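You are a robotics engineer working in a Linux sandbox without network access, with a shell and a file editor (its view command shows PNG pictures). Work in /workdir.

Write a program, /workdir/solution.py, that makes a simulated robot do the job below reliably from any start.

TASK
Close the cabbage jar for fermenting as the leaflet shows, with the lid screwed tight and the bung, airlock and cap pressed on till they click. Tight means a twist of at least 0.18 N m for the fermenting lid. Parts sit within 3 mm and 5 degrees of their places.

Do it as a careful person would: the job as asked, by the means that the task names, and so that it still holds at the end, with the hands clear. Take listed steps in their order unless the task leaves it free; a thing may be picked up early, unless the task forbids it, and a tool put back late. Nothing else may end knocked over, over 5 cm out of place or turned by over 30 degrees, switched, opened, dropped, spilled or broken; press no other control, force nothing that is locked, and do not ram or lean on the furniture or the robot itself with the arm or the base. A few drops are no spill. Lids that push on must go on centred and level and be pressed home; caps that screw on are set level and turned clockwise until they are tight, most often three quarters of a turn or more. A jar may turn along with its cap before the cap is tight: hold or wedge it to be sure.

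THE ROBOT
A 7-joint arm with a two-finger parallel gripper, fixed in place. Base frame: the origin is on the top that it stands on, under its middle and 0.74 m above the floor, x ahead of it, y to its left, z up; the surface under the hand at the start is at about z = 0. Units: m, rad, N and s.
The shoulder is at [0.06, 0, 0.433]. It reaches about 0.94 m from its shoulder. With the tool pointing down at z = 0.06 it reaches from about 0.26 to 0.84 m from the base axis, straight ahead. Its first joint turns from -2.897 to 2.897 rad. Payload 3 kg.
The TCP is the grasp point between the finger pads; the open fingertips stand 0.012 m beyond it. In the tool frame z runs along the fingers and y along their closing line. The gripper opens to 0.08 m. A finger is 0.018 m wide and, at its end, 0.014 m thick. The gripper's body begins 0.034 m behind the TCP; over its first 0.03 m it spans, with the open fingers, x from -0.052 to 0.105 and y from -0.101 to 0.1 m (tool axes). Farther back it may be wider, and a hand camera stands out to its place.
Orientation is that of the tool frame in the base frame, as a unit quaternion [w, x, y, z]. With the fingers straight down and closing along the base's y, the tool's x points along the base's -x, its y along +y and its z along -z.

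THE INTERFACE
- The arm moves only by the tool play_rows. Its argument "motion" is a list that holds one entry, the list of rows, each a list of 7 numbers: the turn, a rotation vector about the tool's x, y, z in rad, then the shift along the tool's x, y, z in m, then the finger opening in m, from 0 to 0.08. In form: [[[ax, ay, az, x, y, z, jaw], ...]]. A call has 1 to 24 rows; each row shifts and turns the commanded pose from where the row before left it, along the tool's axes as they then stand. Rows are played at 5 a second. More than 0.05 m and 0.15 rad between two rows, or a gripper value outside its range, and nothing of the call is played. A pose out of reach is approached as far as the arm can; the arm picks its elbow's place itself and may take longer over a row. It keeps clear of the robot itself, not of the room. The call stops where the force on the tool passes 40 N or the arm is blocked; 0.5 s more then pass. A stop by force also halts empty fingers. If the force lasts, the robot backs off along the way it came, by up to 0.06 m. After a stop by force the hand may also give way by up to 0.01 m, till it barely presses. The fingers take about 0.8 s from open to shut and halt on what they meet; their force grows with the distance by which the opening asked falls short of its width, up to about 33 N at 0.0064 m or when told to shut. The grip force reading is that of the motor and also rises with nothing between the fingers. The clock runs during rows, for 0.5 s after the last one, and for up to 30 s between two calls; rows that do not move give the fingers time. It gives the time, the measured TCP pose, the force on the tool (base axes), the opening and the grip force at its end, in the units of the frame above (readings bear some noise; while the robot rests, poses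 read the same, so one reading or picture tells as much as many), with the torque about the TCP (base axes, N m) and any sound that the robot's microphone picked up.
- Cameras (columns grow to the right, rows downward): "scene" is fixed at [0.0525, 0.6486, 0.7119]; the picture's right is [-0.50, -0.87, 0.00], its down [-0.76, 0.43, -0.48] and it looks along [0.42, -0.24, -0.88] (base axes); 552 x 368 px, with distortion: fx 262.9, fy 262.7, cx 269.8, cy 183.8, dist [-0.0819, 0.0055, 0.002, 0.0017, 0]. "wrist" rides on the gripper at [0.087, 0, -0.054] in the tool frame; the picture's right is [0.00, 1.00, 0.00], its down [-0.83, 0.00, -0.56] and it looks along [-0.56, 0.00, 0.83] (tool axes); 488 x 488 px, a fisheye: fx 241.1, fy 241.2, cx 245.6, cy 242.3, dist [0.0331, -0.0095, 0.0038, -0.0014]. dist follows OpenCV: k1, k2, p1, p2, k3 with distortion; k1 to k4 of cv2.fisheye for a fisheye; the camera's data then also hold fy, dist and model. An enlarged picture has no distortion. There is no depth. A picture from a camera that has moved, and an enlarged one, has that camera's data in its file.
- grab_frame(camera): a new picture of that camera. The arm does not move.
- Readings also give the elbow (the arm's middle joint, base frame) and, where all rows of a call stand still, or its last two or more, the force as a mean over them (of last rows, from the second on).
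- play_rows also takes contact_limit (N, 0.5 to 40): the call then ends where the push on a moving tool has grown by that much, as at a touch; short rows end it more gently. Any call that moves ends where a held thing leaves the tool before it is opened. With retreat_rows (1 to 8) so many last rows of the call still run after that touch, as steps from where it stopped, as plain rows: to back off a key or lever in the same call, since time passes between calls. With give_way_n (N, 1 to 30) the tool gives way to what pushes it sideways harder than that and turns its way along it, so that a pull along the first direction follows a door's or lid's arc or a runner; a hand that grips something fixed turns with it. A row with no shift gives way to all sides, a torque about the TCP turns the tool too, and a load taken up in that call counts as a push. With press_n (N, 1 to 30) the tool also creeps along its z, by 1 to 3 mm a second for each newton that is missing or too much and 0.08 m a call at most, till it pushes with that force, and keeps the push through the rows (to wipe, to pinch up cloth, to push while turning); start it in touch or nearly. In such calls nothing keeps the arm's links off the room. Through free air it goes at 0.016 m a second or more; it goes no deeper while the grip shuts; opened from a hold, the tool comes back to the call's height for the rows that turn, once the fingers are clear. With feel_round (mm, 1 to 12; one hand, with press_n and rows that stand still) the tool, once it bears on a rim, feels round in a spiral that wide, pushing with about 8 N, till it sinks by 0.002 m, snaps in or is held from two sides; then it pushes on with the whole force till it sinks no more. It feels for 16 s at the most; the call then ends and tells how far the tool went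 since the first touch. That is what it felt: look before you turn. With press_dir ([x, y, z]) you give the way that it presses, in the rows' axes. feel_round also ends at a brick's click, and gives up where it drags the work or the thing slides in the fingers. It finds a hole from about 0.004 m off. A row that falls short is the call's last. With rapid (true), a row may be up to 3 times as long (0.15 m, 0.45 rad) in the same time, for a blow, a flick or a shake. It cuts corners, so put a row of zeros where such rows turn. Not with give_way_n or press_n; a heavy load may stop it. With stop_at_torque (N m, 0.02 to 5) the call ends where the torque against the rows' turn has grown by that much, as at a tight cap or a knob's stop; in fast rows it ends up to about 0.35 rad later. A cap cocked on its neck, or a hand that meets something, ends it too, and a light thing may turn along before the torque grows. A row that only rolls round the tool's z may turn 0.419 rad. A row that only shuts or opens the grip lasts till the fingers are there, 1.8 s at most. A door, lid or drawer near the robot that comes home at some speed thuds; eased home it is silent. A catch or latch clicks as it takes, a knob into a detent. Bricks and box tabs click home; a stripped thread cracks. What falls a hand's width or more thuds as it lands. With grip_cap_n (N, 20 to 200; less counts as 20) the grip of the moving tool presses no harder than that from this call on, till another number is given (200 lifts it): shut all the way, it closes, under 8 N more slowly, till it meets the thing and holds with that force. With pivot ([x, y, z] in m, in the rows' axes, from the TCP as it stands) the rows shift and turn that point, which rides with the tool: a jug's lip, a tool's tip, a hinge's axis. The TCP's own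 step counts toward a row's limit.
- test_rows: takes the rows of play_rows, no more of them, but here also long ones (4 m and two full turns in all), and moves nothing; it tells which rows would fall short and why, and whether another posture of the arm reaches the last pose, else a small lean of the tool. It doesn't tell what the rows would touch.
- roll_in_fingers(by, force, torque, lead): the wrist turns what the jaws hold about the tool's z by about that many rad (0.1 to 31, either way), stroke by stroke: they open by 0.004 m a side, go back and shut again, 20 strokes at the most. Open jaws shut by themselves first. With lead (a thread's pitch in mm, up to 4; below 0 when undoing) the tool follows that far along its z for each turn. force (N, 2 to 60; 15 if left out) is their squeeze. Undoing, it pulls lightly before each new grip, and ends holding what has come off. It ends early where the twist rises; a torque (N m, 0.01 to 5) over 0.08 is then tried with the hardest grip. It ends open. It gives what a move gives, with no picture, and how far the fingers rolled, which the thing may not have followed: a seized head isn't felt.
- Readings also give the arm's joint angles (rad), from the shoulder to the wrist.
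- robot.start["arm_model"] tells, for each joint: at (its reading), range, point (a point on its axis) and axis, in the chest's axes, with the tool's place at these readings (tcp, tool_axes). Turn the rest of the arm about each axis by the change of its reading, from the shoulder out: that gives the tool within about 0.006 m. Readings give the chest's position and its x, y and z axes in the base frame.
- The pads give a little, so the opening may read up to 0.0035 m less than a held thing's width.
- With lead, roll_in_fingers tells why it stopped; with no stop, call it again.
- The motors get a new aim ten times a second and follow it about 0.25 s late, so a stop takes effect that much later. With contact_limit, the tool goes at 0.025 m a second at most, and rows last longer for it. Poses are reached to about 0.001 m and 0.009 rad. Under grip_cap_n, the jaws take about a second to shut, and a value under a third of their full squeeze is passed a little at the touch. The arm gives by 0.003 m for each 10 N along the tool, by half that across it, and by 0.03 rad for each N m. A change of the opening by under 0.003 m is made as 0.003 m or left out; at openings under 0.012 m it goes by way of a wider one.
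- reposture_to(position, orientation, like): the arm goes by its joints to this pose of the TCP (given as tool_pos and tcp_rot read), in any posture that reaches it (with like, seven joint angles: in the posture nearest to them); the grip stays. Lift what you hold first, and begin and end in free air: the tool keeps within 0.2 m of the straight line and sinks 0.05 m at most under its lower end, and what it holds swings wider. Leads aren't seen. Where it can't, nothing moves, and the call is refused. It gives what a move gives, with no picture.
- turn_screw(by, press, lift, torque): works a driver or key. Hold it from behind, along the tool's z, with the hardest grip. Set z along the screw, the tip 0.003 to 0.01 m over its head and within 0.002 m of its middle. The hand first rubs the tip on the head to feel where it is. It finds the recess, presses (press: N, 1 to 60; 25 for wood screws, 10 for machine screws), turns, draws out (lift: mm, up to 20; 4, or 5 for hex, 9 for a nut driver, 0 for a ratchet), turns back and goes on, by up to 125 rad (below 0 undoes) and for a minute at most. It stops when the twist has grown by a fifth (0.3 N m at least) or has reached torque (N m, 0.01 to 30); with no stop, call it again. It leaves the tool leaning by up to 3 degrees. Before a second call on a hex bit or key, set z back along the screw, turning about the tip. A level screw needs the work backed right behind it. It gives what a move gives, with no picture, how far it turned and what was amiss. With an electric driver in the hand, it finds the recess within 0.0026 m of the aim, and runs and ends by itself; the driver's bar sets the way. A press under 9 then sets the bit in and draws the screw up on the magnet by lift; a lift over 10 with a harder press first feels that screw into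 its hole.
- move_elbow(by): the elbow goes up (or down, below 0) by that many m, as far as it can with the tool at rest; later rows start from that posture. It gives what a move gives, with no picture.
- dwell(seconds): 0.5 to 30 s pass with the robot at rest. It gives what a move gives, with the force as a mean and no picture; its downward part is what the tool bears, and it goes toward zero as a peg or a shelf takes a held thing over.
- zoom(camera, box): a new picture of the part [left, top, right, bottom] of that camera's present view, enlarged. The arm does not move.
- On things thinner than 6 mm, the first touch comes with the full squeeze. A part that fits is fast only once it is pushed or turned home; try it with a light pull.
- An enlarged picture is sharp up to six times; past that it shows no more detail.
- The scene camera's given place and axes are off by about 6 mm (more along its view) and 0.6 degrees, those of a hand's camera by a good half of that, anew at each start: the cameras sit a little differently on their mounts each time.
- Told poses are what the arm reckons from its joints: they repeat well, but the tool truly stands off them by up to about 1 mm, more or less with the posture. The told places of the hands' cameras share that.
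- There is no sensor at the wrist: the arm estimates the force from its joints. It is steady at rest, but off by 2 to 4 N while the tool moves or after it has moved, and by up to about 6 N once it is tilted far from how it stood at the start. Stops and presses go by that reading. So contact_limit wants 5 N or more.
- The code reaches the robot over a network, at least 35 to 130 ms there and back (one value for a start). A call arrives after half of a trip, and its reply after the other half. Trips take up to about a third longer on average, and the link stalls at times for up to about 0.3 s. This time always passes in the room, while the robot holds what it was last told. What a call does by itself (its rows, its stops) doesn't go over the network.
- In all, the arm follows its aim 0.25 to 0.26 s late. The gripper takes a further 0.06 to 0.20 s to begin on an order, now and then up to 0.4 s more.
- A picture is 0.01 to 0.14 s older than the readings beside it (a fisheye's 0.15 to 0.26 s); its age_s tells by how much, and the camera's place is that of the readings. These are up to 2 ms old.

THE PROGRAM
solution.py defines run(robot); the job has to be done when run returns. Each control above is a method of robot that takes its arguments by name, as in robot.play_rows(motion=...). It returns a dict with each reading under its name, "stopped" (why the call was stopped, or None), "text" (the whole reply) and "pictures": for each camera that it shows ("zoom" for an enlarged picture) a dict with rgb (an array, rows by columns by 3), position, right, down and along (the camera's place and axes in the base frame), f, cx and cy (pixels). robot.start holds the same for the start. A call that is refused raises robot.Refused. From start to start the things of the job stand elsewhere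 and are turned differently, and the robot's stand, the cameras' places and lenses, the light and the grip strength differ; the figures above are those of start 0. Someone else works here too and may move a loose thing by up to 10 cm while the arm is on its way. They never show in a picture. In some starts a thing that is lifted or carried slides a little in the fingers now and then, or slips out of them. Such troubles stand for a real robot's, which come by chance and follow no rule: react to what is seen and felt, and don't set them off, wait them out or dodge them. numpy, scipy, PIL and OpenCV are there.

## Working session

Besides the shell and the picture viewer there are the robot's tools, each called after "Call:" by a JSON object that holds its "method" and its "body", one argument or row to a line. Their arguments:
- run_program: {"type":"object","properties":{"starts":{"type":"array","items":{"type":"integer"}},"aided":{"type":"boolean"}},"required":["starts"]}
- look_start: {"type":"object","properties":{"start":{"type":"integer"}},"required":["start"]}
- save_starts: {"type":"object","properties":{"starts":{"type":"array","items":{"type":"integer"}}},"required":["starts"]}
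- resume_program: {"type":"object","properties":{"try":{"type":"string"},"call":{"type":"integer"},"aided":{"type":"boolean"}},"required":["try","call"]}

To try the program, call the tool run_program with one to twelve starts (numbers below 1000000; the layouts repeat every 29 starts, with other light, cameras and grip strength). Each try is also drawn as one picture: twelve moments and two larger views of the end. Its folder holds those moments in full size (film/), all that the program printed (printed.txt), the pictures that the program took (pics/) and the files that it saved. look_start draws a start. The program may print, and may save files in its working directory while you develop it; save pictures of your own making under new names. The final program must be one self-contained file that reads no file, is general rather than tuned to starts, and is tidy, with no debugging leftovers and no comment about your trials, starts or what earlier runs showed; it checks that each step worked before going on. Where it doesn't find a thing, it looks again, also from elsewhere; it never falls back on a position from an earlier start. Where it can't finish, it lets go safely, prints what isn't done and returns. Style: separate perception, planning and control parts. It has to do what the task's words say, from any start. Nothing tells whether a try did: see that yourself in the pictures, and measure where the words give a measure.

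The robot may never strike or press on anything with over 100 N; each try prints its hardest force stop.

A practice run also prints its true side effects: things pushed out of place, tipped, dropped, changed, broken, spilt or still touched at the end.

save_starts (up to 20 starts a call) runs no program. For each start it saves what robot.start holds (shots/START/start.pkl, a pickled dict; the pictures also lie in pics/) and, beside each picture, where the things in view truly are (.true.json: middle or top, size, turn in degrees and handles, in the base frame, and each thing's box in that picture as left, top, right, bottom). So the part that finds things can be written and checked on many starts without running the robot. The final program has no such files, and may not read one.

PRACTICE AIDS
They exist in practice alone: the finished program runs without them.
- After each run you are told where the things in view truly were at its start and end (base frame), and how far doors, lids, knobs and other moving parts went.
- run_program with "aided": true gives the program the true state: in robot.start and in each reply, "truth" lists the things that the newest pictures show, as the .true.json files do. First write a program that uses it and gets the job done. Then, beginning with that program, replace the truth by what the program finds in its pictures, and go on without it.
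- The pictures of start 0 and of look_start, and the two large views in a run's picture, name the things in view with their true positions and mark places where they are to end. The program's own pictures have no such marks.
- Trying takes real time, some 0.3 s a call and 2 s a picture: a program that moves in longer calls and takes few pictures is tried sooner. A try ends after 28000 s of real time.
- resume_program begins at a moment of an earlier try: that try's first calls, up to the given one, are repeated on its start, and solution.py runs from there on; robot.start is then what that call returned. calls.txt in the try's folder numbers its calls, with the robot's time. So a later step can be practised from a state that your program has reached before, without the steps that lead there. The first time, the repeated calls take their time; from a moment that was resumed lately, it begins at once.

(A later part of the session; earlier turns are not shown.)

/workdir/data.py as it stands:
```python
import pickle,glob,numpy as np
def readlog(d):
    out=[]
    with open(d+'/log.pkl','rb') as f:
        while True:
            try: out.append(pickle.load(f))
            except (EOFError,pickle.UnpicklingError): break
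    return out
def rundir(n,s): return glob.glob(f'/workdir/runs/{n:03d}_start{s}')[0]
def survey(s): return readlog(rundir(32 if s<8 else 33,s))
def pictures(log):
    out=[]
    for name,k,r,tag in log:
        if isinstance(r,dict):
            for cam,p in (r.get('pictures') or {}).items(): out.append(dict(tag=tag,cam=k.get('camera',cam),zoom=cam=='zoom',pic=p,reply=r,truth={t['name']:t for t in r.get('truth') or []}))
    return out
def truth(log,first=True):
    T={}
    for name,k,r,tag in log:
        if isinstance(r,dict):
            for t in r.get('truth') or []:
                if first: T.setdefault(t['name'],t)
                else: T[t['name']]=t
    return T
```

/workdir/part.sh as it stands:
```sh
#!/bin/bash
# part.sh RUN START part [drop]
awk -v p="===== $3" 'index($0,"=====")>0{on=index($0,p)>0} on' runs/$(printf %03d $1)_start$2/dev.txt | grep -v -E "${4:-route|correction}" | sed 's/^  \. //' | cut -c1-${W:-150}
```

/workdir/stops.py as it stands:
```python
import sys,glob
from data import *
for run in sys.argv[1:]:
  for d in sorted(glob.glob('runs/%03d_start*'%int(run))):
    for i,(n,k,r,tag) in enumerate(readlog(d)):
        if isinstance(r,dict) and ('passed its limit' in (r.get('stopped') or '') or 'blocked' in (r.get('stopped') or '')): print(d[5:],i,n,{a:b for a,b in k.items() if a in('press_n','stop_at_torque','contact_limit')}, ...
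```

Call:
{"method": "run_program", "body": {
  "starts": [15,16,17,18,19,20],
  "aided": false
}}

```text
start 15: the program ran to its end; ended at 642 s after 403 calls; force stops 0; side effects: none; picture: runs/075_start15/film.png
truly, at the start (base frame, m): follower disc middle [0.48, -0.124, 0.025], turned 172.0 degrees; stoneware weight middle [0.7, -0.21, 0.02], turned -179.0 degrees; rim seal middle [0.792, -0.083, 0.006], turned -46.0 degrees; airlock bell middle [0.253, -0.331, 0.016], turned -116.0 degrees; fermenting lid middle [0.56, -0.323, 0.021], turned -39.0 degrees; rubber bung middle [-0.031, -0.336, 0.011], turned -114.0 degrees; airlock middle [0.207, -0.232, 0.017], turned 68.0 degrees; airlock cap middle [0.035, -0.31, 0.008], turned -176.0 degrees; cabbage jar middle [0.36, -0.255, 0.079], turned -180.0 degrees; leaflet middle [0.377, -0.522, 0.133], turned -176.0 degrees
truly, at the end (base frame, m): airlock bell middle [0.36, -0.255, 0.217], turned 80.0 degrees; fermenting lid middle [0.36, -0.255, 0.151], turned 9.0 degrees; rubber bung middle [0.36, -0.255, 0.173], turned 3.0 degrees; airlock middle [0.36, -0.255, 0.206], turned 54.0 degrees; airlock cap middle [0.36, -0.255, 0.243], turned 169.0 degrees; cabbage jar middle [0.36, -0.255, 0.079], turned 175.0 degrees; leaflet middle [0.377, -0.522, 0.133], turned -176.0 degrees
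The jar is closed.

start 16: the program ran to its end; ended at 645 s after 308 calls; force stops 0; side effects: none; picture: runs/075_start16/film.png
truly, at the start (base frame, m): follower disc middle [0.751, 0.318, 0.025], turned -101.0 degrees; stoneware weight middle [0.562, 0.486, 0.02], turned 70.0 degrees; rim seal middle [0.709, 0.457, 0.006], turned 42.0 degrees; airlock bell middle [0.408, 0.003, 0.016], turned -131.0 degrees; fermenting lid middle [0.396, 0.295, 0.021], turned -140.0 degrees; rubber bung middle [0.459, 0.074, 0.011], turned 171.0 degrees; airlock middle [0.313, -0.167, 0.017], turned 63.0 degrees; airlock cap middle [0.225, 0.034, 0.008], turned -141.0 degrees; cabbage jar middle [0.506, 0.145, 0.079], turned -135.0 degrees; leaflet middle [0.712, 0.022, 0.133], turned -132.0 degrees
truly, at the end (base frame, m): follower disc middle [0.506, 0.145, 0.119], turned 158.0 degrees; stoneware weight middle [0.506, 0.145, 0.119], turned 34.0 degrees; airlock bell middle [0.408, 0.003, 0.016], turned -131.0 degrees; fermenting lid middle [0.506, 0.145, 0.151], turned 131.0 degrees; rubber bung middle [0.459, 0.074, 0.011], turned 171.0 degrees; airlock middle [0.313, -0.167, 0.017], turned 63.0 degrees; airlock cap middle [0.225, 0.034, 0.008], turned -141.0 degrees; cabbage jar middle [0.506, 0.145, 0.079], turned -140.0 degrees
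follower disc: it slipped out of the fingers
rim seal: it slipped out of the fingers
bung: the hand finds no clear way
bung: the hand finds no clear way
bung: the hand finds no clear way
bung: the hand finds no clear way
bung: the hand finds no clear way
bung: the hand finds no clear way
Stopped: the bung could not be put on. Not done: bung, airlock, bell, cap.

start 17: the program ran to its end; ended at 600 s after 379 calls; force stops 0; side effects: none; picture: runs/075_start17/film.png
truly, at the start (base frame, m): follower disc middle [0.544, 0.316, 0.025], turned -130.0 degrees; stoneware weight middle [0.637, 0.032, 0.02], turned 115.0 degrees; rim seal middle [0.793, 0.282, 0.006], turned -11.0 degrees; airlock bell middle [0.223, -0.004, 0.016], turned 7.0 degrees; fermenting lid middle [0.787, 0.143, 0.021], turned -110.0 degrees; rubber bung middle [0.423, 0.299, 0.011], turned -115.0 degrees; airlock middle [0.419, 0.238, 0.017], turned -51.0 degrees; airlock cap middle [0.33, 0.06, 0.008], turned -24.0 degrees; leaflet middle [0.572, -0.149, 0.133], turned -177.0 degrees; cabbage jar middle [0.51, 0.095, 0.079], turned -180.0 degrees
truly, at the end (base frame, m): follower disc middle [0.509, 0.096, 0.119], turned -150.0 degrees; airlock bell middle [0.51, 0.096, 0.217], turned 21.0 degrees; fermenting lid middle [0.51, 0.095, 0.151], turned 163.0 degrees; rubber bung middle [0.51, 0.095, 0.173], turned -21.0 degrees; airlock middle [0.51, 0.095, 0.206], turned 15.0 degrees; airlock cap middle [0.51, 0.095, 0.242], turned 137.0 degrees; cabbage jar middle [0.51, 0.095, 0.079], turned 175.0 degrees; leaflet middle [0.572, -0.149, 0.133], turned -177.0 degrees
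The jar is closed.

start 18: the program ran to its end; ended at 764 s after 467 calls; force stops 0; side effects: none; picture: runs/075_start18/film.png
truly, at the start (base frame, m): follower disc middle [0.308, 0.204, 0.025], turned -58.0 degrees; stoneware weight middle [0.661, 0.382, 0.02], turned -71.0 degrees; rim seal middle [0.407, 0.326, 0.006], turned 44.0 degrees; airlock bell middle [0.393, 0.173, 0.016], turned -82.0 degrees; fermenting lid middle [0.562, 0.189, 0.021], turned -175.0 degrees; rubber bung middle [0.252, 0.068, 0.011], turned 129.0 degrees; airlock middle [0.348, -0.173, 0.017], turned 70.0 degrees; airlock cap middle [0.286, -0.035, 0.008], turned -55.0 degrees; cabbage jar middle [0.4, 0.039, 0.079], turned -135.0 degrees; leaflet middle [0.615, -0.187, 0.133], turned -143.0 degrees
truly, at the end (base frame, m): follower disc middle [0.4, 0.039, 0.119], turned -18.0 degrees; stoneware weight middle [0.4, 0.039, 0.119], turned -13.0 degrees; airlock bell middle [0.401, 0.039, 0.218], turned -8.0 degrees; fermenting lid middle [0.4, 0.039, 0.151], turned -132.0 degrees; rubber bung middle [0.4, 0.039, 0.174], turned 132.0 degrees; airlock middle [0.401, 0.039, 0.207], turned 45.0 degrees; airlock cap middle [0.401, 0.039, 0.243], turned -71.0 degrees; cabbage jar middle [0.4, 0.039, 0.079], turned -140.0 degrees; leaflet middle [0.615, -0.187, 0.133], turned -143.0 degrees
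rim seal: it slipped out of the fingers
airlock: it slipped out of the fingers
airlock: it slipped out of the fingers
The jar is closed.

start 19: the program ran to its end; ended at 981 s after 529 calls; force stops 0; side effects: none; picture: runs/075_start19/film.png
truly, at the start (base frame, m): follower disc middle [0.252, 0.162, 0.025], turned -16.0 degrees; stoneware weight middle [0.306, 0.336, 0.02], turned 130.0 degrees; rim seal middle [0.358, 0.111, 0.006], turned -36.0 degrees; airlock bell middle [0.43, -0.055, 0.016], turned -44.0 degrees; fermenting lid middle [0.56, 0.218, 0.021], turned -171.0 degrees; rubber bung middle [0.202, -0.117, 0.011], turned 105.0 degrees; airlock middle [-0.001, -0.393, 0.017], turned 117.0 degrees; airlock cap middle [0.298, -0.163, 0.008], turned -101.0 degrees; leaflet middle [0.589, -0.217, 0.133], turned -141.0 degrees; cabbage jar middle [0.329, -0.032, 0.079], turned -135.0 degrees
truly, at the end (base frame, m): follower disc middle [0.33, -0.03, 0.119], turned -51.0 degrees; stoneware weight middle [0.33, -0.03, 0.119], turned 125.0 degrees; airlock bell middle [0.43, -0.055, 0.016], turned -44.0 degrees; fermenting lid middle [0.329, -0.032, 0.151], turned -3.0 degrees; rubber bung middle [0.329, -0.032, 0.173], turned -7.0 degrees; airlock middle [-0.001, -0.393, 0.017], turned 117.0 degrees; airlock cap middle [0.298, -0.163, 0.008], turned -101.0 degrees; cabbage jar middle [0.329, -0.032, 0.079], turned -140.0 degrees; leaflet middle [0.589, -0.217, 0.133], turned -141.0 degrees
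bung: the bung does not show on the jar
bung: the hand finds no clear way
bung: the hand finds no clear way
bung: the hand finds no clear way
bung: the hand finds no clear way
bung: the hand finds no clear way
Stopped: the bung could not be put on. Not done: bung, airlock, bell, cap.

start 20: the program ran to its end; ended at 476 s after 282 calls; force stops 0; side effects: none; picture: runs/075_start20/film.png
truly, at the start (base frame, m): follower disc middle [0.654, 0.151, 0.025], turned -137.0 degrees; stoneware weight middle [0.221, 0.058, 0.02], turned 19.0 degrees; rim seal middle [0.433, -0.024, 0.006], turned -118.0 degrees; airlock bell middle [0.216, -0.186, 0.016], turned -117.0 degrees; fermenting lid middle [0.415, 0.154, 0.021], turned 142.0 degrees; rubber bung middle [0.194, -0.132, 0.011], turned -143.0 degrees; airlock middle [0.254, -0.223, 0.017], turned -131.0 degrees; airlock cap middle [-0.055, -0.216, 0.008], turned -129.0 degrees; leaflet middle [0.556, -0.196, 0.133], turned -146.0 degrees; cabbage jar middle [0.293, -0.067, 0.079], turned -135.0 degrees
truly, at the end (base frame, m): follower disc middle [0.294, -0.068, 0.119], turned 35.0 degrees; stoneware weight middle [0.294, -0.067, 0.119], turned -76.0 degrees; airlock bell middle [0.216, -0.186, 0.016], turned -117.0 degrees; fermenting lid middle [0.293, -0.067, 0.151], turned -67.0 degrees; rubber bung middle [0.194, -0.132, 0.011], turned -143.0 degrees; airlock middle [0.254, -0.223, 0.017], turned -131.0 degrees; airlock cap middle [-0.055, -0.216, 0.008], turned -129.0 degrees; cabbage jar middle [0.293, -0.067, 0.079], turned -140.0 degrees; leaflet middle [0.556, -0.196, 0.133], turned -146.0 degrees
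lid: the hand finds no clear way
lid: the hand finds no clear way
lid: the hand finds no clear way
lid: the hand finds no clear way
lid: the hand finds no clear way
lid: the hand finds no clear way
Stopped: the lid could not be put on. Not done: lid, bung, airlock, bell, cap.
```

View /workdir/runs/075_start16/film.png

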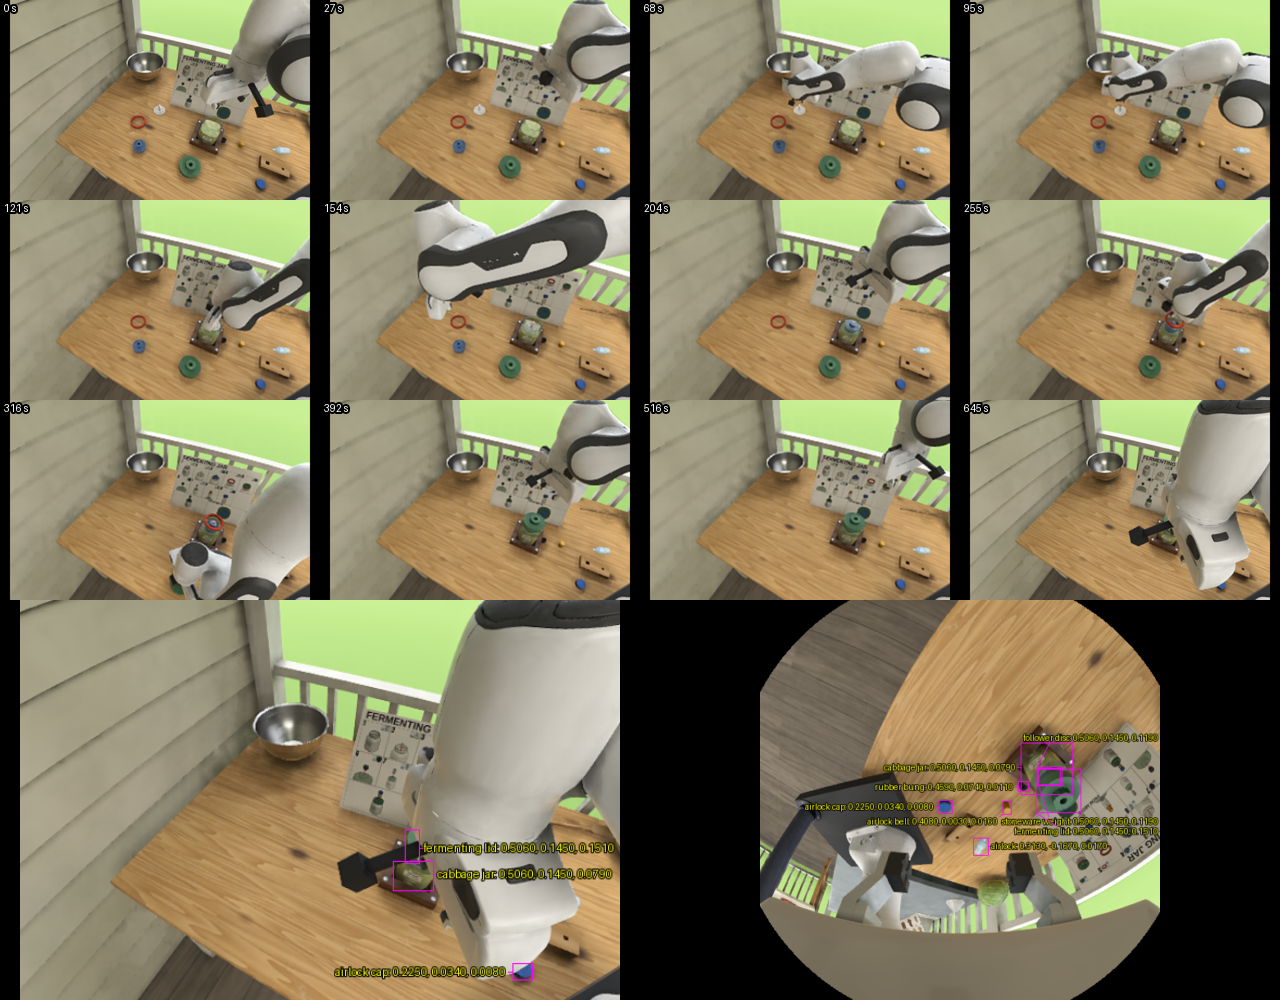

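View /workdir/runs/075_start19/film.png

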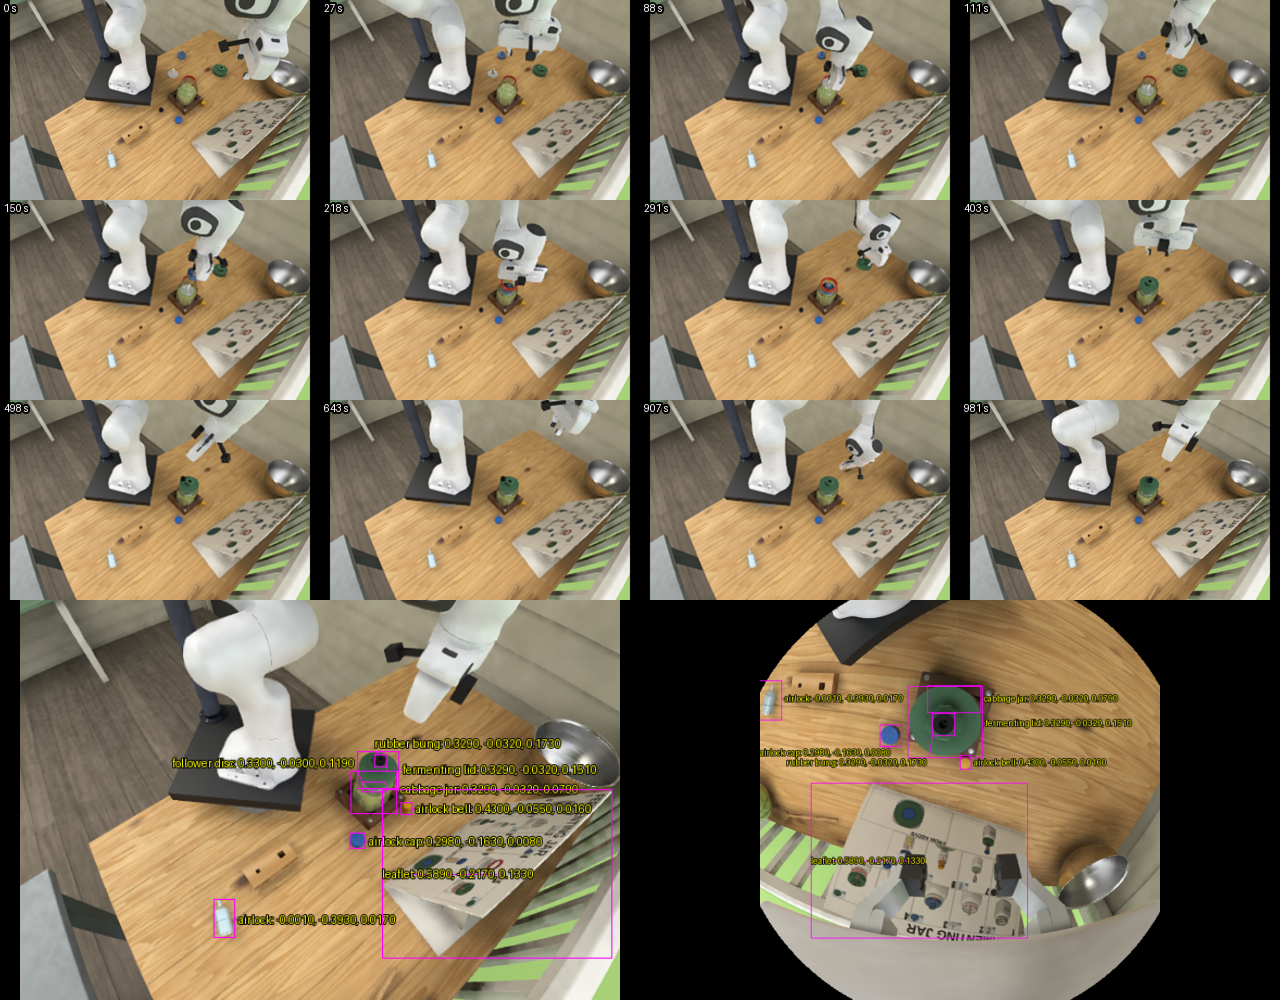

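View /workdir/runs/075_start20/film.png

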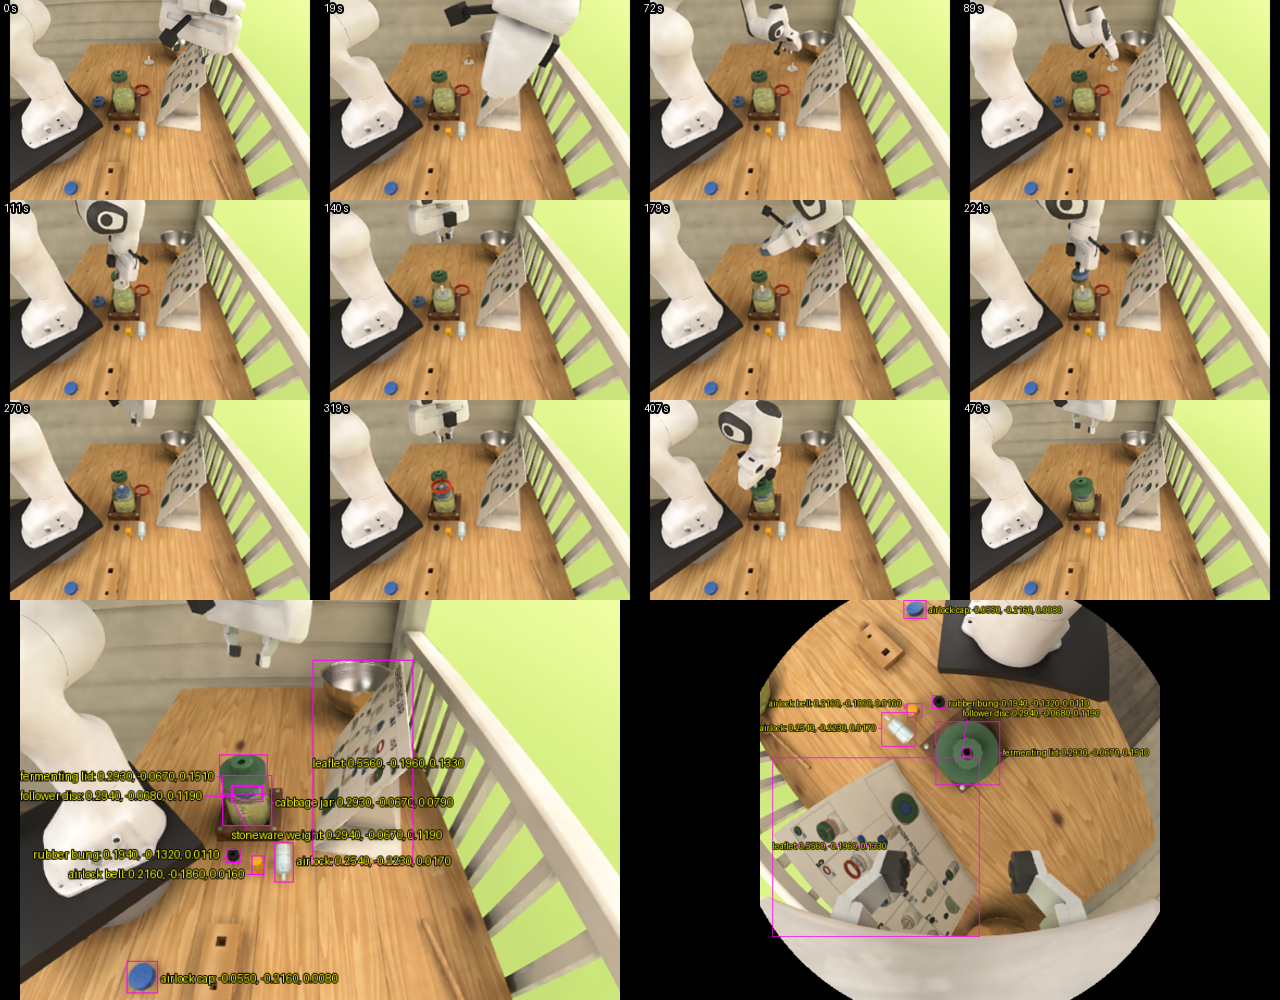

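```bash
cd /workdir && ./build.sh && cat t8.py t57.py; cat res.py x6.py x10.py devnote.py
```

```text
from dv import *
from lib import _fmt
import pickle,os
def world(s):
    f=f'tmp/world{s}.pkl'
    log=survey(s); T=truth(log); w=World()
    if not os.path.exists(f):
        V=views(log); wide=[v for v in V if v.cam=='wrist' and not v.zoom]
        for v in wide: w.table.add(v)
        j=T['cabbage jar']; w.holder=Pose(flat(j['centre']),turn(Z*np.radians(j['yaw'])))
        a=w._locate(wide,AIRLOCK,AIRLOCK.rests[:1],[0.])
        pickle.dump((w.table.wood,bearing(a.axis)),open(f,'wb'))
    w.table.wood,ya=pickle.load(open(f,'rb'))
    tp=lambda n:Pose(flat(T[n]['centre']),turn(Z*np.radians(T[n]['yaw'])))
    w.holder,w.leaflet,w.block=tp('cabbage jar'),tp('leaflet'),tp('drying block'); w.neck=Pose(w.holder.p)
    place,across=w.leaflet.p,w.leaflet.R[:,1]; w.wall=w.table.edge(place,across*np.sign(across@(place-w.holder.p)))
    for p in PARTS: w.loose[p]=p.resting(flat(T[NAME[p]]["centre"]),p.rests[0][0],ya*(p is AIRLOCK))
    return w,Kinematics(log[0][2])
if __name__=='__main__':
  for s in map(int,sys.argv[1:]):
    w,k=world(s); P=Planner(k,w); print('==',s,'jar r %.3f'%norm(w.holder.p-k.foot),[(lambda r:r and round(1000*norm(flat(r.goal.p-w.holder.p))))(next(P.over_jar(i),None)) for i in (1,0,-1)])
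    for p in PARTS:
        t0=time.time(); pose=w.loose[p]; r=next(P.to_part(p,pose),None); t1=time.time()-t0
        line='%-7s r%.2f '%(p.name[-7:],norm(flat(pose.p)-k.foot))
        if r is None: print(line,'NO PICK',round(t1,1))
        else:
            hold=pose.inverse()@r.goal; line+='c%.1f t%.0f sk%.0f '%(r.cost,np.degrees(slant_of(r.goal)),np.degrees(np.arcsin(hold.R[2,1])))
            if not r.direct:
                r2=next(P.to_table(p,hold,r.opening),None); line+='REGRIP '+(str(np.round(r2.goal.p,2)) if r2 else 'NOWHERE')
                if r2:
                    pose=settled(p,r2.goal@hold.inverse()); r=next(P.to_part(p,pose)); hold=pose.inverse()@r.goal
            j=next(P.to_jar(p,hold),None)
            line+=' jar '+('c%.1f t%.0f tw%.1f'%(j.cost,np.degrees(slant_of(j.goal)),j.twist) if j else 'NONE')
            if j and P.transit(r.path[-1],j.path[-1],np.r_[hand_points(0.04),load_points(p,hold)]) is None: line+=' NO TRANSIT'
            if not r.direct or r.cost>2.5 or (j and abs(slant_of(j.goal))>0.1) or 'NO' in line or 'REG' in line or p is AIRLOCK: print(line,'%.1fs %.1fs'%(t1,time.time()-t0))
        del w.loose[p]; w.fitted[p]=w.seat(p)
from t8 import *
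for s in map(int,sys.argv[1:]):
    w,k=world(s); P=Planner(k,w); out=[]
    for p in PARTS:
        pose=w.loose[p]; r=next(P.to_part(p,pose),None)
        del w.loose[p]
        if r is not None:
            hold=pose.inverse()@r.goal
            j=next(P.to_jar(p,hold) if r.direct else P.to_table(p,hold,r.opening),None)
            if j:
                pts=np.r_[hand_points(round(p.width,2)),load_points(p,hold)]
                t0=time.time(); a,b=P.crossing(r,j,pts); h=P.transit(r.path[a],j.path[b],pts); t=time.time()-t0
                low=lambda q:1000*(k.pose(q)@pts)[:,2].min()
                out.append('%s %.0f>%.0f h%s %.1fs'%(p.name[-4:],low(r.path[a]),low(j.path[b]),h and len(h),t))
        w.fitted[p]=w.seat(p)
    print(s,*out,sep=' | ')

def _resume(robot):
    import glob
    t, p = robot.start['time'], robot.start['tool_pos']
    best_ = None
    for path in sorted(glob.glob('/workdir/runs/*/ckpt_*.pkl'), reverse=True):
        try: meta = _pickle.load(open(path + '.meta', 'rb'))
        except Exception: continue
        d = abs(meta[0] - t) / 1000 + norm(np.array(meta[1]) - p) + 0.01 * norm(np.array(meta[2]) - robot.start['joint angles'])
        if best_ is None or d < best_[0]: best_ = d, path
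    note('resume from', best_, t)
    job = _load(best_[1], robot)
    job.arm.reading = robot.start
    job.arm.slipped = False; job.planner.mishaps = []; job.planner.jar_routes = {}
    w = job.world
    if not hasattr(w, 'wall'):
        place, across = w.leaflet.p, w.leaflet.R[:, 1]
        w.wall = w.table.edge(place, across * np.sign(across @ (place - w.holder.p)))
    name = best_[1].split('ckpt_')[1][:-4]
    return job, [part for part in PARTS[[p.name.split()[-1] for p in PARTS].index(name):]]

def run(robot):
    job, todo = _resume(robot)
    job.planner.jar_routes = {}
    try:
        while todo:
            note("=====", todo[0].name)
            job.complete(todo[0])
            todo.pop(0)
        print("The jar is closed.")
    except Trouble as trouble:
        print(f"Stopped: {trouble}. Not done: {', '.join(part.name for part in todo)}.")

def run(robot):
    job, todo = _resume(robot)
    job.planner.jar_routes = {}
    note("=====", todo[0].name)
    job.complete(todo[0])
    print("done")


def _fmt(x):
    if isinstance(x, Fit): return '<e%.2f c%.2f s%.2f>' % (x.edges, x.colour, x.share)
    if isinstance(x, Pose): return '(%s | %s)' % (' '.join('%.1f' % v for v in x.p * 1000), ' '.join('%.1f' % v for v in np.degrees(x.axis)))
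    if isinstance(x, Route): return '[cost %.2f goal %s yaw %.0f tilt %.0f tw %.1f %s q %s]' % (x.cost, np.round(x.goal.p * 1000), np.degrees(bearing(x.goal.R[:, 0])), np.degrees(slant_of(x.goal)), x.twist, 'direct' if x.direct else 'REGRIP', np.round(x.path[-1], 1))
    if isinstance(x, (float, np.floating)): return '%.4g' % x
    if isinstance(x, np.ndarray): return '[%s]' % ' '.join('%g' % v for v in np.round(x.ravel(), 4 if abs(x).max() < 0.05 else 2))
    return str(x)
def note(*a):
    R = globals().get('_R')
    if R: R.tag = ' '.join(map(_fmt, a[:2]))
    print('  .', R.n if R else '', *map(_fmt, a))
```

Call:
{"method": "run_program", "body": {
  "starts": [16,19,20],
  "aided": true
}}

```text
start 16: the program ran to its end; ended at 559 s after 274 calls; force stops 0; side effects: none; picture: runs/076_start16/film.png
truly, at the start (base frame, m): follower disc middle [0.751, 0.318, 0.025], turned -101.0 degrees; stoneware weight middle [0.562, 0.486, 0.02], turned 70.0 degrees; rim seal middle [0.709, 0.457, 0.006], turned 42.0 degrees; airlock bell middle [0.408, 0.003, 0.016], turned -131.0 degrees; fermenting lid middle [0.396, 0.295, 0.021], turned -140.0 degrees; rubber bung middle [0.459, 0.074, 0.011], turned 171.0 degrees; airlock middle [0.313, -0.167, 0.017], turned 63.0 degrees; airlock cap middle [0.225, 0.034, 0.008], turned -141.0 degrees; cabbage jar middle [0.506, 0.145, 0.079], turned -135.0 degrees; leaflet middle [0.712, 0.022, 0.133], turned -132.0 degrees
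truly, at the end (base frame, m): follower disc middle [0.507, 0.145, 0.119], turned -24.0 degrees; stoneware weight middle [0.506, 0.146, 0.119], turned 36.0 degrees; airlock bell middle [0.408, 0.003, 0.016], turned -131.0 degrees; fermenting lid middle [0.506, 0.145, 0.151], turned -121.0 degrees; rubber bung middle [0.459, 0.074, 0.011], turned 171.0 degrees; airlock middle [0.313, -0.167, 0.017], turned 63.0 degrees; airlock cap middle [0.225, 0.034, 0.008], turned -141.0 degrees; cabbage jar middle [0.506, 0.145, 0.079], turned -138.0 degrees; leaflet middle [0.712, 0.022, 0.133], turned -132.0 degrees
bung: the hand finds no clear way
bung: the hand finds no clear way
bung: the hand finds no clear way
bung: the hand finds no clear way
bung: the hand finds no clear way
Stopped: the bung could not be put on. Not done: bung, airlock, bell, cap.

start 19: the program ran to its end; ended at 1013 s after 685 calls; force stops 1, the hardest at 387 N; side effects: none; picture: runs/076_start19/film.png
truly, at the start (base frame, m): follower disc middle [0.252, 0.162, 0.025], turned -16.0 degrees; stoneware weight middle [0.306, 0.336, 0.02], turned 130.0 degrees; rim seal middle [0.358, 0.111, 0.006], turned -36.0 degrees; airlock bell middle [0.43, -0.055, 0.016], turned -44.0 degrees; fermenting lid middle [0.56, 0.218, 0.021], turned -171.0 degrees; rubber bung middle [0.202, -0.117, 0.011], turned 105.0 degrees; airlock middle [-0.001, -0.393, 0.017], turned 117.0 degrees; airlock cap middle [0.298, -0.163, 0.008], turned -101.0 degrees; leaflet middle [0.589, -0.217, 0.133], turned -141.0 degrees; cabbage jar middle [0.329, -0.032, 0.079], turned -135.0 degrees
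truly, at the end (base frame, m): follower disc middle [0.329, -0.032, 0.119], turned -50.0 degrees; airlock bell middle [0.332, -0.031, 0.217], turned 0.0 degrees; fermenting lid middle [0.329, -0.032, 0.151], turned 122.0 degrees; rubber bung middle [0.329, -0.032, 0.173], turned 119.0 degrees; airlock middle [0.329, -0.032, 0.206], turned -14.0 degrees; airlock cap middle [0.33, -0.032, 0.243], turned 135.0 degrees; cabbage jar middle [0.329, -0.032, 0.079], turned -140.0 degrees; leaflet middle [0.589, -0.217, 0.133], turned -141.0 degrees
weight: the weight does not sit right on the jar
lid: it slipped out of the fingers
lid: it slipped out of the fingers
cap: the cap does not go on
The jar is closed.

start 20: the program ran to its end; ended at 468 s after 268 calls; force stops 0; side effects: none; picture: runs/076_start20/film.png
truly, at the start (base frame, m): follower disc middle [0.654, 0.151, 0.025], turned -137.0 degrees; stoneware weight middle [0.221, 0.058, 0.02], turned 19.0 degrees; rim seal middle [0.433, -0.024, 0.006], turned -118.0 degrees; airlock bell middle [0.216, -0.186, 0.016], turned -117.0 degrees; fermenting lid middle [0.415, 0.154, 0.021], turned 142.0 degrees; rubber bung middle [0.194, -0.132, 0.011], turned -143.0 degrees; airlock middle [0.254, -0.223, 0.017], turned -131.0 degrees; airlock cap middle [-0.055, -0.216, 0.008], turned -129.0 degrees; leaflet middle [0.556, -0.196, 0.133], turned -146.0 degrees; cabbage jar middle [0.293, -0.067, 0.079], turned -135.0 degrees
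truly, at the end (base frame, m): follower disc middle [0.294, -0.068, 0.119], turned 28.0 degrees; stoneware weight middle [0.293, -0.068, 0.119], turned -81.0 degrees; airlock bell middle [0.216, -0.186, 0.016], turned -117.0 degrees; fermenting lid middle [0.293, -0.067, 0.151], turned -66.0 degrees; rubber bung middle [0.194, -0.132, 0.011], turned -143.0 degrees; airlock middle [0.254, -0.223, 0.017], turned -131.0 degrees; airlock cap middle [-0.055, -0.216, 0.008], turned -129.0 degrees; cabbage jar middle [0.293, -0.067, 0.079], turned -140.0 degrees; leaflet middle [0.556, -0.196, 0.133], turned -146.0 degrees
lid: the hand finds no clear way
lid: the hand finds no clear way
lid: the hand finds no clear way
lid: the hand finds no clear way
lid: the hand finds no clear way
Stopped: the lid could not be put on. Not done: lid, bung, airlock, bell, cap.
```

```bash
cd /workdir && python stops.py 76; W=210 ./part.sh 76 19 cap | cut -c1-210 | head -70
```

```text
076_start19 352 play_rows {} stopped in row 1: the force on the tool passed its limit at 387 N (the read [0.3304, -0.0317, 0.1921] settled [0.1 -0.05 0.1]
472 ===== cap
481 close look cap <e0.81 c0.75 s1.00> 0.0<e0.81 c0.75 s1.00> 3.1<e0.65 c0.70 s1.00>
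485 gripped cap 0.0392 30.6 [0 0.0006 0.0004]
493 in hand cap <e0.84 c0.54 s0.87> shift [0.14 0.18 -0.49] turn [0.31 -0.18 -0.06]
497 at mouth [-0.28 0.17 13.78] 0.005323
498 lowered [-0.28 -0.03 11.28] [-0.4, 0.6, -0.4] False
499 lowered [-0.08 -0.33 11.08] [0.2, 0.9, -0.2] False
503 in hand cap <e0.86 c0.54 s0.88> shift [0.0376 0.0288 -0.0436] turn [0.1 -0.09 -0.02]
507 at mouth [-0.14 0.34 13.58] 0.005019
508 lowered [0.26 0.04 12.28] [0.1, 0.4, 0.3] False
509 lowered [-0.14 -0.26 12.18] [0.8, -0.6, -0.3] False
513 in hand cap <e0.84 c0.57 s0.88> shift [0.0387 0.0092 -0.0391] turn [-0.011 0.0438 0.0027]
517 at mouth [0.28 -0.04 13.85] 0.00416
518 lowered [0.38 -0.24 11.35] [0.1, 0.7, 0.0] False
519 lowered [0.48 -0.44 11.15] [0.5, 0.8, 0.2] False
523 in hand cap <e0.85 c0.52 s0.86> shift [-0.17 -0.02 0.06] turn [-0.03 -0.71 0.01]
527 at mouth [0.25 0.4 13.52] 0.003134
528 lowered [0.95 -0.6 11.72] [0.1, -0.3, -1.0] False
529 lowered [0.75 -0.4 11.72] [0.5, -0.8, -0.9] False
533 in hand cap <e0.87 c0.57 s0.87> shift [-0.34 0.01 0.07] turn [-0.08 -1.6 0.01]
537 at mouth [0.36 -0.09 13.71] 0.009026
538 lowered [0.26 -0.89 11.21] [-0.3, 0.8, -0.8] False
539 lowered [0.46 -0.49 11.11] [-0.1, 0.0, -1.3] False
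543 in hand cap <e0.86 c0.54 s0.83> shift [-0.1 0.02 0.01] turn [-0.12 -0.48 0.02]
547 at mouth [0.43 0.2 13.55] 0.00561
548 lowered [0.73 0.4 11.75] [-0.2, 0.2, -0.4] False
549 lowered [0.73 -0.2 9.85] [0.1, -0.4, -0.2] False
553 in hand cap <e0.90 c0.48 s0.88> shift [-0.99 0.17 -0.14] turn [-0.51 -6.35 0.04]
557 at mouth [0.03 0.13 13.26] 0.002952
558 lowered [0.23 0.13 11.06] [1.0, 0.4, 0.4] False
559 lowered [0.53 0.13 10.96] [1.3, -0.1, 0.8] False
563 in hand cap <e0.91 c0.58 s0.86> shift [-0.48 -0.01 0.04] turn [-0.42 0.01 0.01]
567 at mouth [-0.7 -0.02 13.5] 0.004329
568 lowered [0.2 -0.12 10.6] [-0.4, 0.6, 0.6] False
569 lowered [0.1 -0.02 10.2] [-0.2, 0.4, 0.0] False
573 in hand cap <e0.89 c0.57 s0.86> shift [-0.24 0.02 0.01] turn [-0.13 -0.94 0]
577 at mouth [-0.68 -0 13.61] 0.003641
578 lowered [-0.88 -0.4 10.91] [0.6, 0.5, -0.4] False
579 lowered [-0.18 -0.2 10.91] [0.6, 1.1, -0.6] False
583 in hand cap <e0.89 c0.55 s0.83> shift [-0.1 0.04 -0.1] turn [-0.11 -0.96 0]
587 at mouth [0.6 0.04 15.63] 0.001318
588 lowered [0.2 0.24 15.03] [0.6, 1.4, -1.1] False
589 lowered [0.2 0.24 15.03] [0.7, 1.4, -1.1] False
cap: the cap does not go on
612 close look cap <e0.93 c0.81 s1.00> 0.0<e0.94 c0.81 s1.00> 3.1<e0.59 c0.65 s1.00>
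616 gripped cap 0.0385 25.9 [0.0002 0.0005 0.0003]
624 in hand cap <e0.83 c0.35 s0.87> shift [1.39 0.23 1.84] turn [0.02 5.45 0]
628 at mouth [0.19 0.34 13.3] 0.006424
629 lowered [-0.11 -0.16 10.6] [0.9, -0.7, -1.4] False
630 lowered [-0.11 -0.36 10.4] [0.8, -0.7, -1.8] False
634 in hand cap <e0.83 c0.44 s0.87> shift [0.07 0.02 -0.06] turn [-0.04 0.14 0]
638 at mouth [0.12 0.25 13.98] 0.00223
639 lowered [0.42 0.15 10.98] [0.6, 1.0, -1.8] False
640 lowered [0.32 -0.15 10.68] [0.2, 0.4, -1.8] False
644 in hand cap <e0.87 c0.41 s0.84> shift [0.09 -0.05 -0.11] turn [0.11 -0.04 0]
648 at mouth [-0.17 0.73 13.53] 0.001912
649 lowered [-0.07 0.13 10.93] [-1.7, 1.5, -0.6] False
650 lowered [-0.17 0.13 10.73] [-1.4, 1.6, -0.5] False
654 in hand cap <e0.84 c0.43 s0.87> shift [0.0452 0.0233 0.0426] turn [-0.04 0.41 0]
658 at mouth [-0.1 -0.18 13.79] 0.002342
659 lowered [0.2 -0.48 11.89] [1.3, 1.1, -0.1] False
660 lowered [0.2 -0.48 11.79] [1.2, 0.9, -0.2] False
664 in hand cap <e0.82 c0.43 s0.87> shift [0.07 0.01 -0.04] turn [0.02 0.31 -0]
668 at mouth [0.2 -0.53 13.9] 0.01001
669 lowered [0.3 0.07 10.2] [1.7, 0.8, -1.7] False
670 lowered [0.5 -0.23 2.3] [-0.1, 0.0, -0.7] False
671 pressed 10 [0.88 -0.26 1.99] [-2.1, -0.6, 10.5] False
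672 pressed 15 [0.58 -0.36 0.79] [-3.4, -1.9, 14.4] True
674 eased [0.58 -0.36 0.89] [-0.4, -0.2, 1.5]
685 on jar cap <e0.84 c0.74 s1.00> (-1.0 -0.7 0.8 | 0.2 0.1 57.3)
```

```bash
cd /workdir && W=210 ./part.sh 76 20 lid | tail -22; echo; W=210 ./part.sh 76 16 bung | head -40
```

```text
232 twist 1.575  3 [-0.07, 0.2, 0.09] [1.9, -1.0, 0.1] 0.0437
236 in hand lid <e0.87 c0.81 s0.88> shift [0.04 -0.66 1.95] turn [-0.0341 -0.0311 -0.0104]
238 settled [0.32 -0.01 0.36]
239 gripped again [-0.45 -0.31 0.34] 0.0437 44.4 [-0.7, 1.7, 3.1]
240 twist 1.567  1.489 [-0.01, 0.04, 0.01] [2.6, -2.3, -2.4] 0.0437
244 in hand lid <e0.89 c0.80 s0.90> shift [0.01 -0.09 3.23] turn [0.13 0.12 0.04]
247 settled [0.13 0.08 0.26]
248 gripped again [-0.19 -0.21 0.17] 0.0437 44.8 [1.5, -0.7, -1.5]
249 twist 1.568  0.003508 [-0.16, 0.06, 0.01] [2.5, -0.3, 4.8] 0.0437
253 in hand lid <e0.86 c0.82 s0.89> shift [0.53 0.01 2.33] turn [-0.21 0.21 -0.06]
256 settled [-0.23 0.13 0.37]
257 gripped again [-0.34 -0.21 0.34] 0.0437 44.9 [-0.8, -2.6, -0.8]
258 twist 0.2004 stopped in row 4: the torque grew by the -0.06077 [-0.11, 0.02, -0.3] [-2.2, 0.7, -2.2] 0.0436
259 twist 0.004139 stopped in row 3: the torque grew by the -0.06072 [0.7, -0.03, -0.29] [-0.9, -2.1, -1.3] 0.0436
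lid: the hand finds no clear way
lid: the hand finds no clear way
lid: the hand finds no clear way
lid: the hand finds no clear way
lid: the hand finds no clear way
lid: the hand finds no clear way
Stopped: the lid could not be put on. Not done: lid, bung, airlock, bell, cap.
268 cpu 102.5

223 ===== bung
bung: the hand finds no clear way
230 on jar bung <e0.16 c0.00 s1.00> (-0.1 0.1 0.0 | -0.1 -0.2 57.3)
230 on jar, wider bung <e0.16 c0.00 s1.00> (-0.1 0.1 0.0 | -0.1 -0.2 57.3)
233 located bung <e0.82 c0.41 s0.48> (769.5 121.2 184.5 | -43.0 -37.8 0.0) 1
bung: the hand finds no clear way
240 on jar bung <e0.15 c0.00 s1.00> (0.3 -0.1 0.4 | 0.1 -0.1 57.3)
240 on jar, wider bung <e0.15 c0.00 s1.00> (0.3 -0.1 0.4 | 0.1 -0.1 57.3)
243 located bung <e0.79 c0.93 s1.00> (458.9 74.7 -0.0 | 0.0 0.0 57.3) 1
bung: the hand finds no clear way
250 on jar bung <e0.17 c0.00 s1.00> (-1.0 -0.0 -0.5 | -0.3 -0.1 57.3)
250 on jar, wider bung <e0.17 c0.00 s1.00> (-1.0 -0.0 -0.5 | -0.3 -0.1 57.3)
253 located bung <e0.60 c0.93 s1.00> (458.6 74.8 -0.0 | 0.0 0.0 57.3) 2
bung: the hand finds no clear way
260 on jar bung <e0.16 c0.00 s1.00> (0.3 0.1 0.1 | 0.1 -0.1 57.3)
260 on jar, wider bung <e0.16 c0.00 s1.00> (0.3 0.1 0.1 | 0.1 -0.1 57.3)
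263 located bung <e0.33 c0.91 s1.00> (459.0 74.8 -0.0 | 0.0 0.0 57.3) 1
bung: the hand finds no clear way
270 on jar bung <e0.16 c0.00 s1.00> (0.1 -0.1 0.3 | 0.2 -0.2 57.3)
270 on jar, wider bung <e0.16 c0.00 s1.00> (0.1 -0.1 0.3 | 0.2 -0.2 57.3)
273 located bung <e0.20 c0.94 s1.00> (459.1 75.0 -0.0 | 0.0 0.0 57.3) 1
bung: the hand finds no clear way
Stopped: the bung could not be put on. Not done: bung, airlock, bell, cap.
274 cpu 167
```

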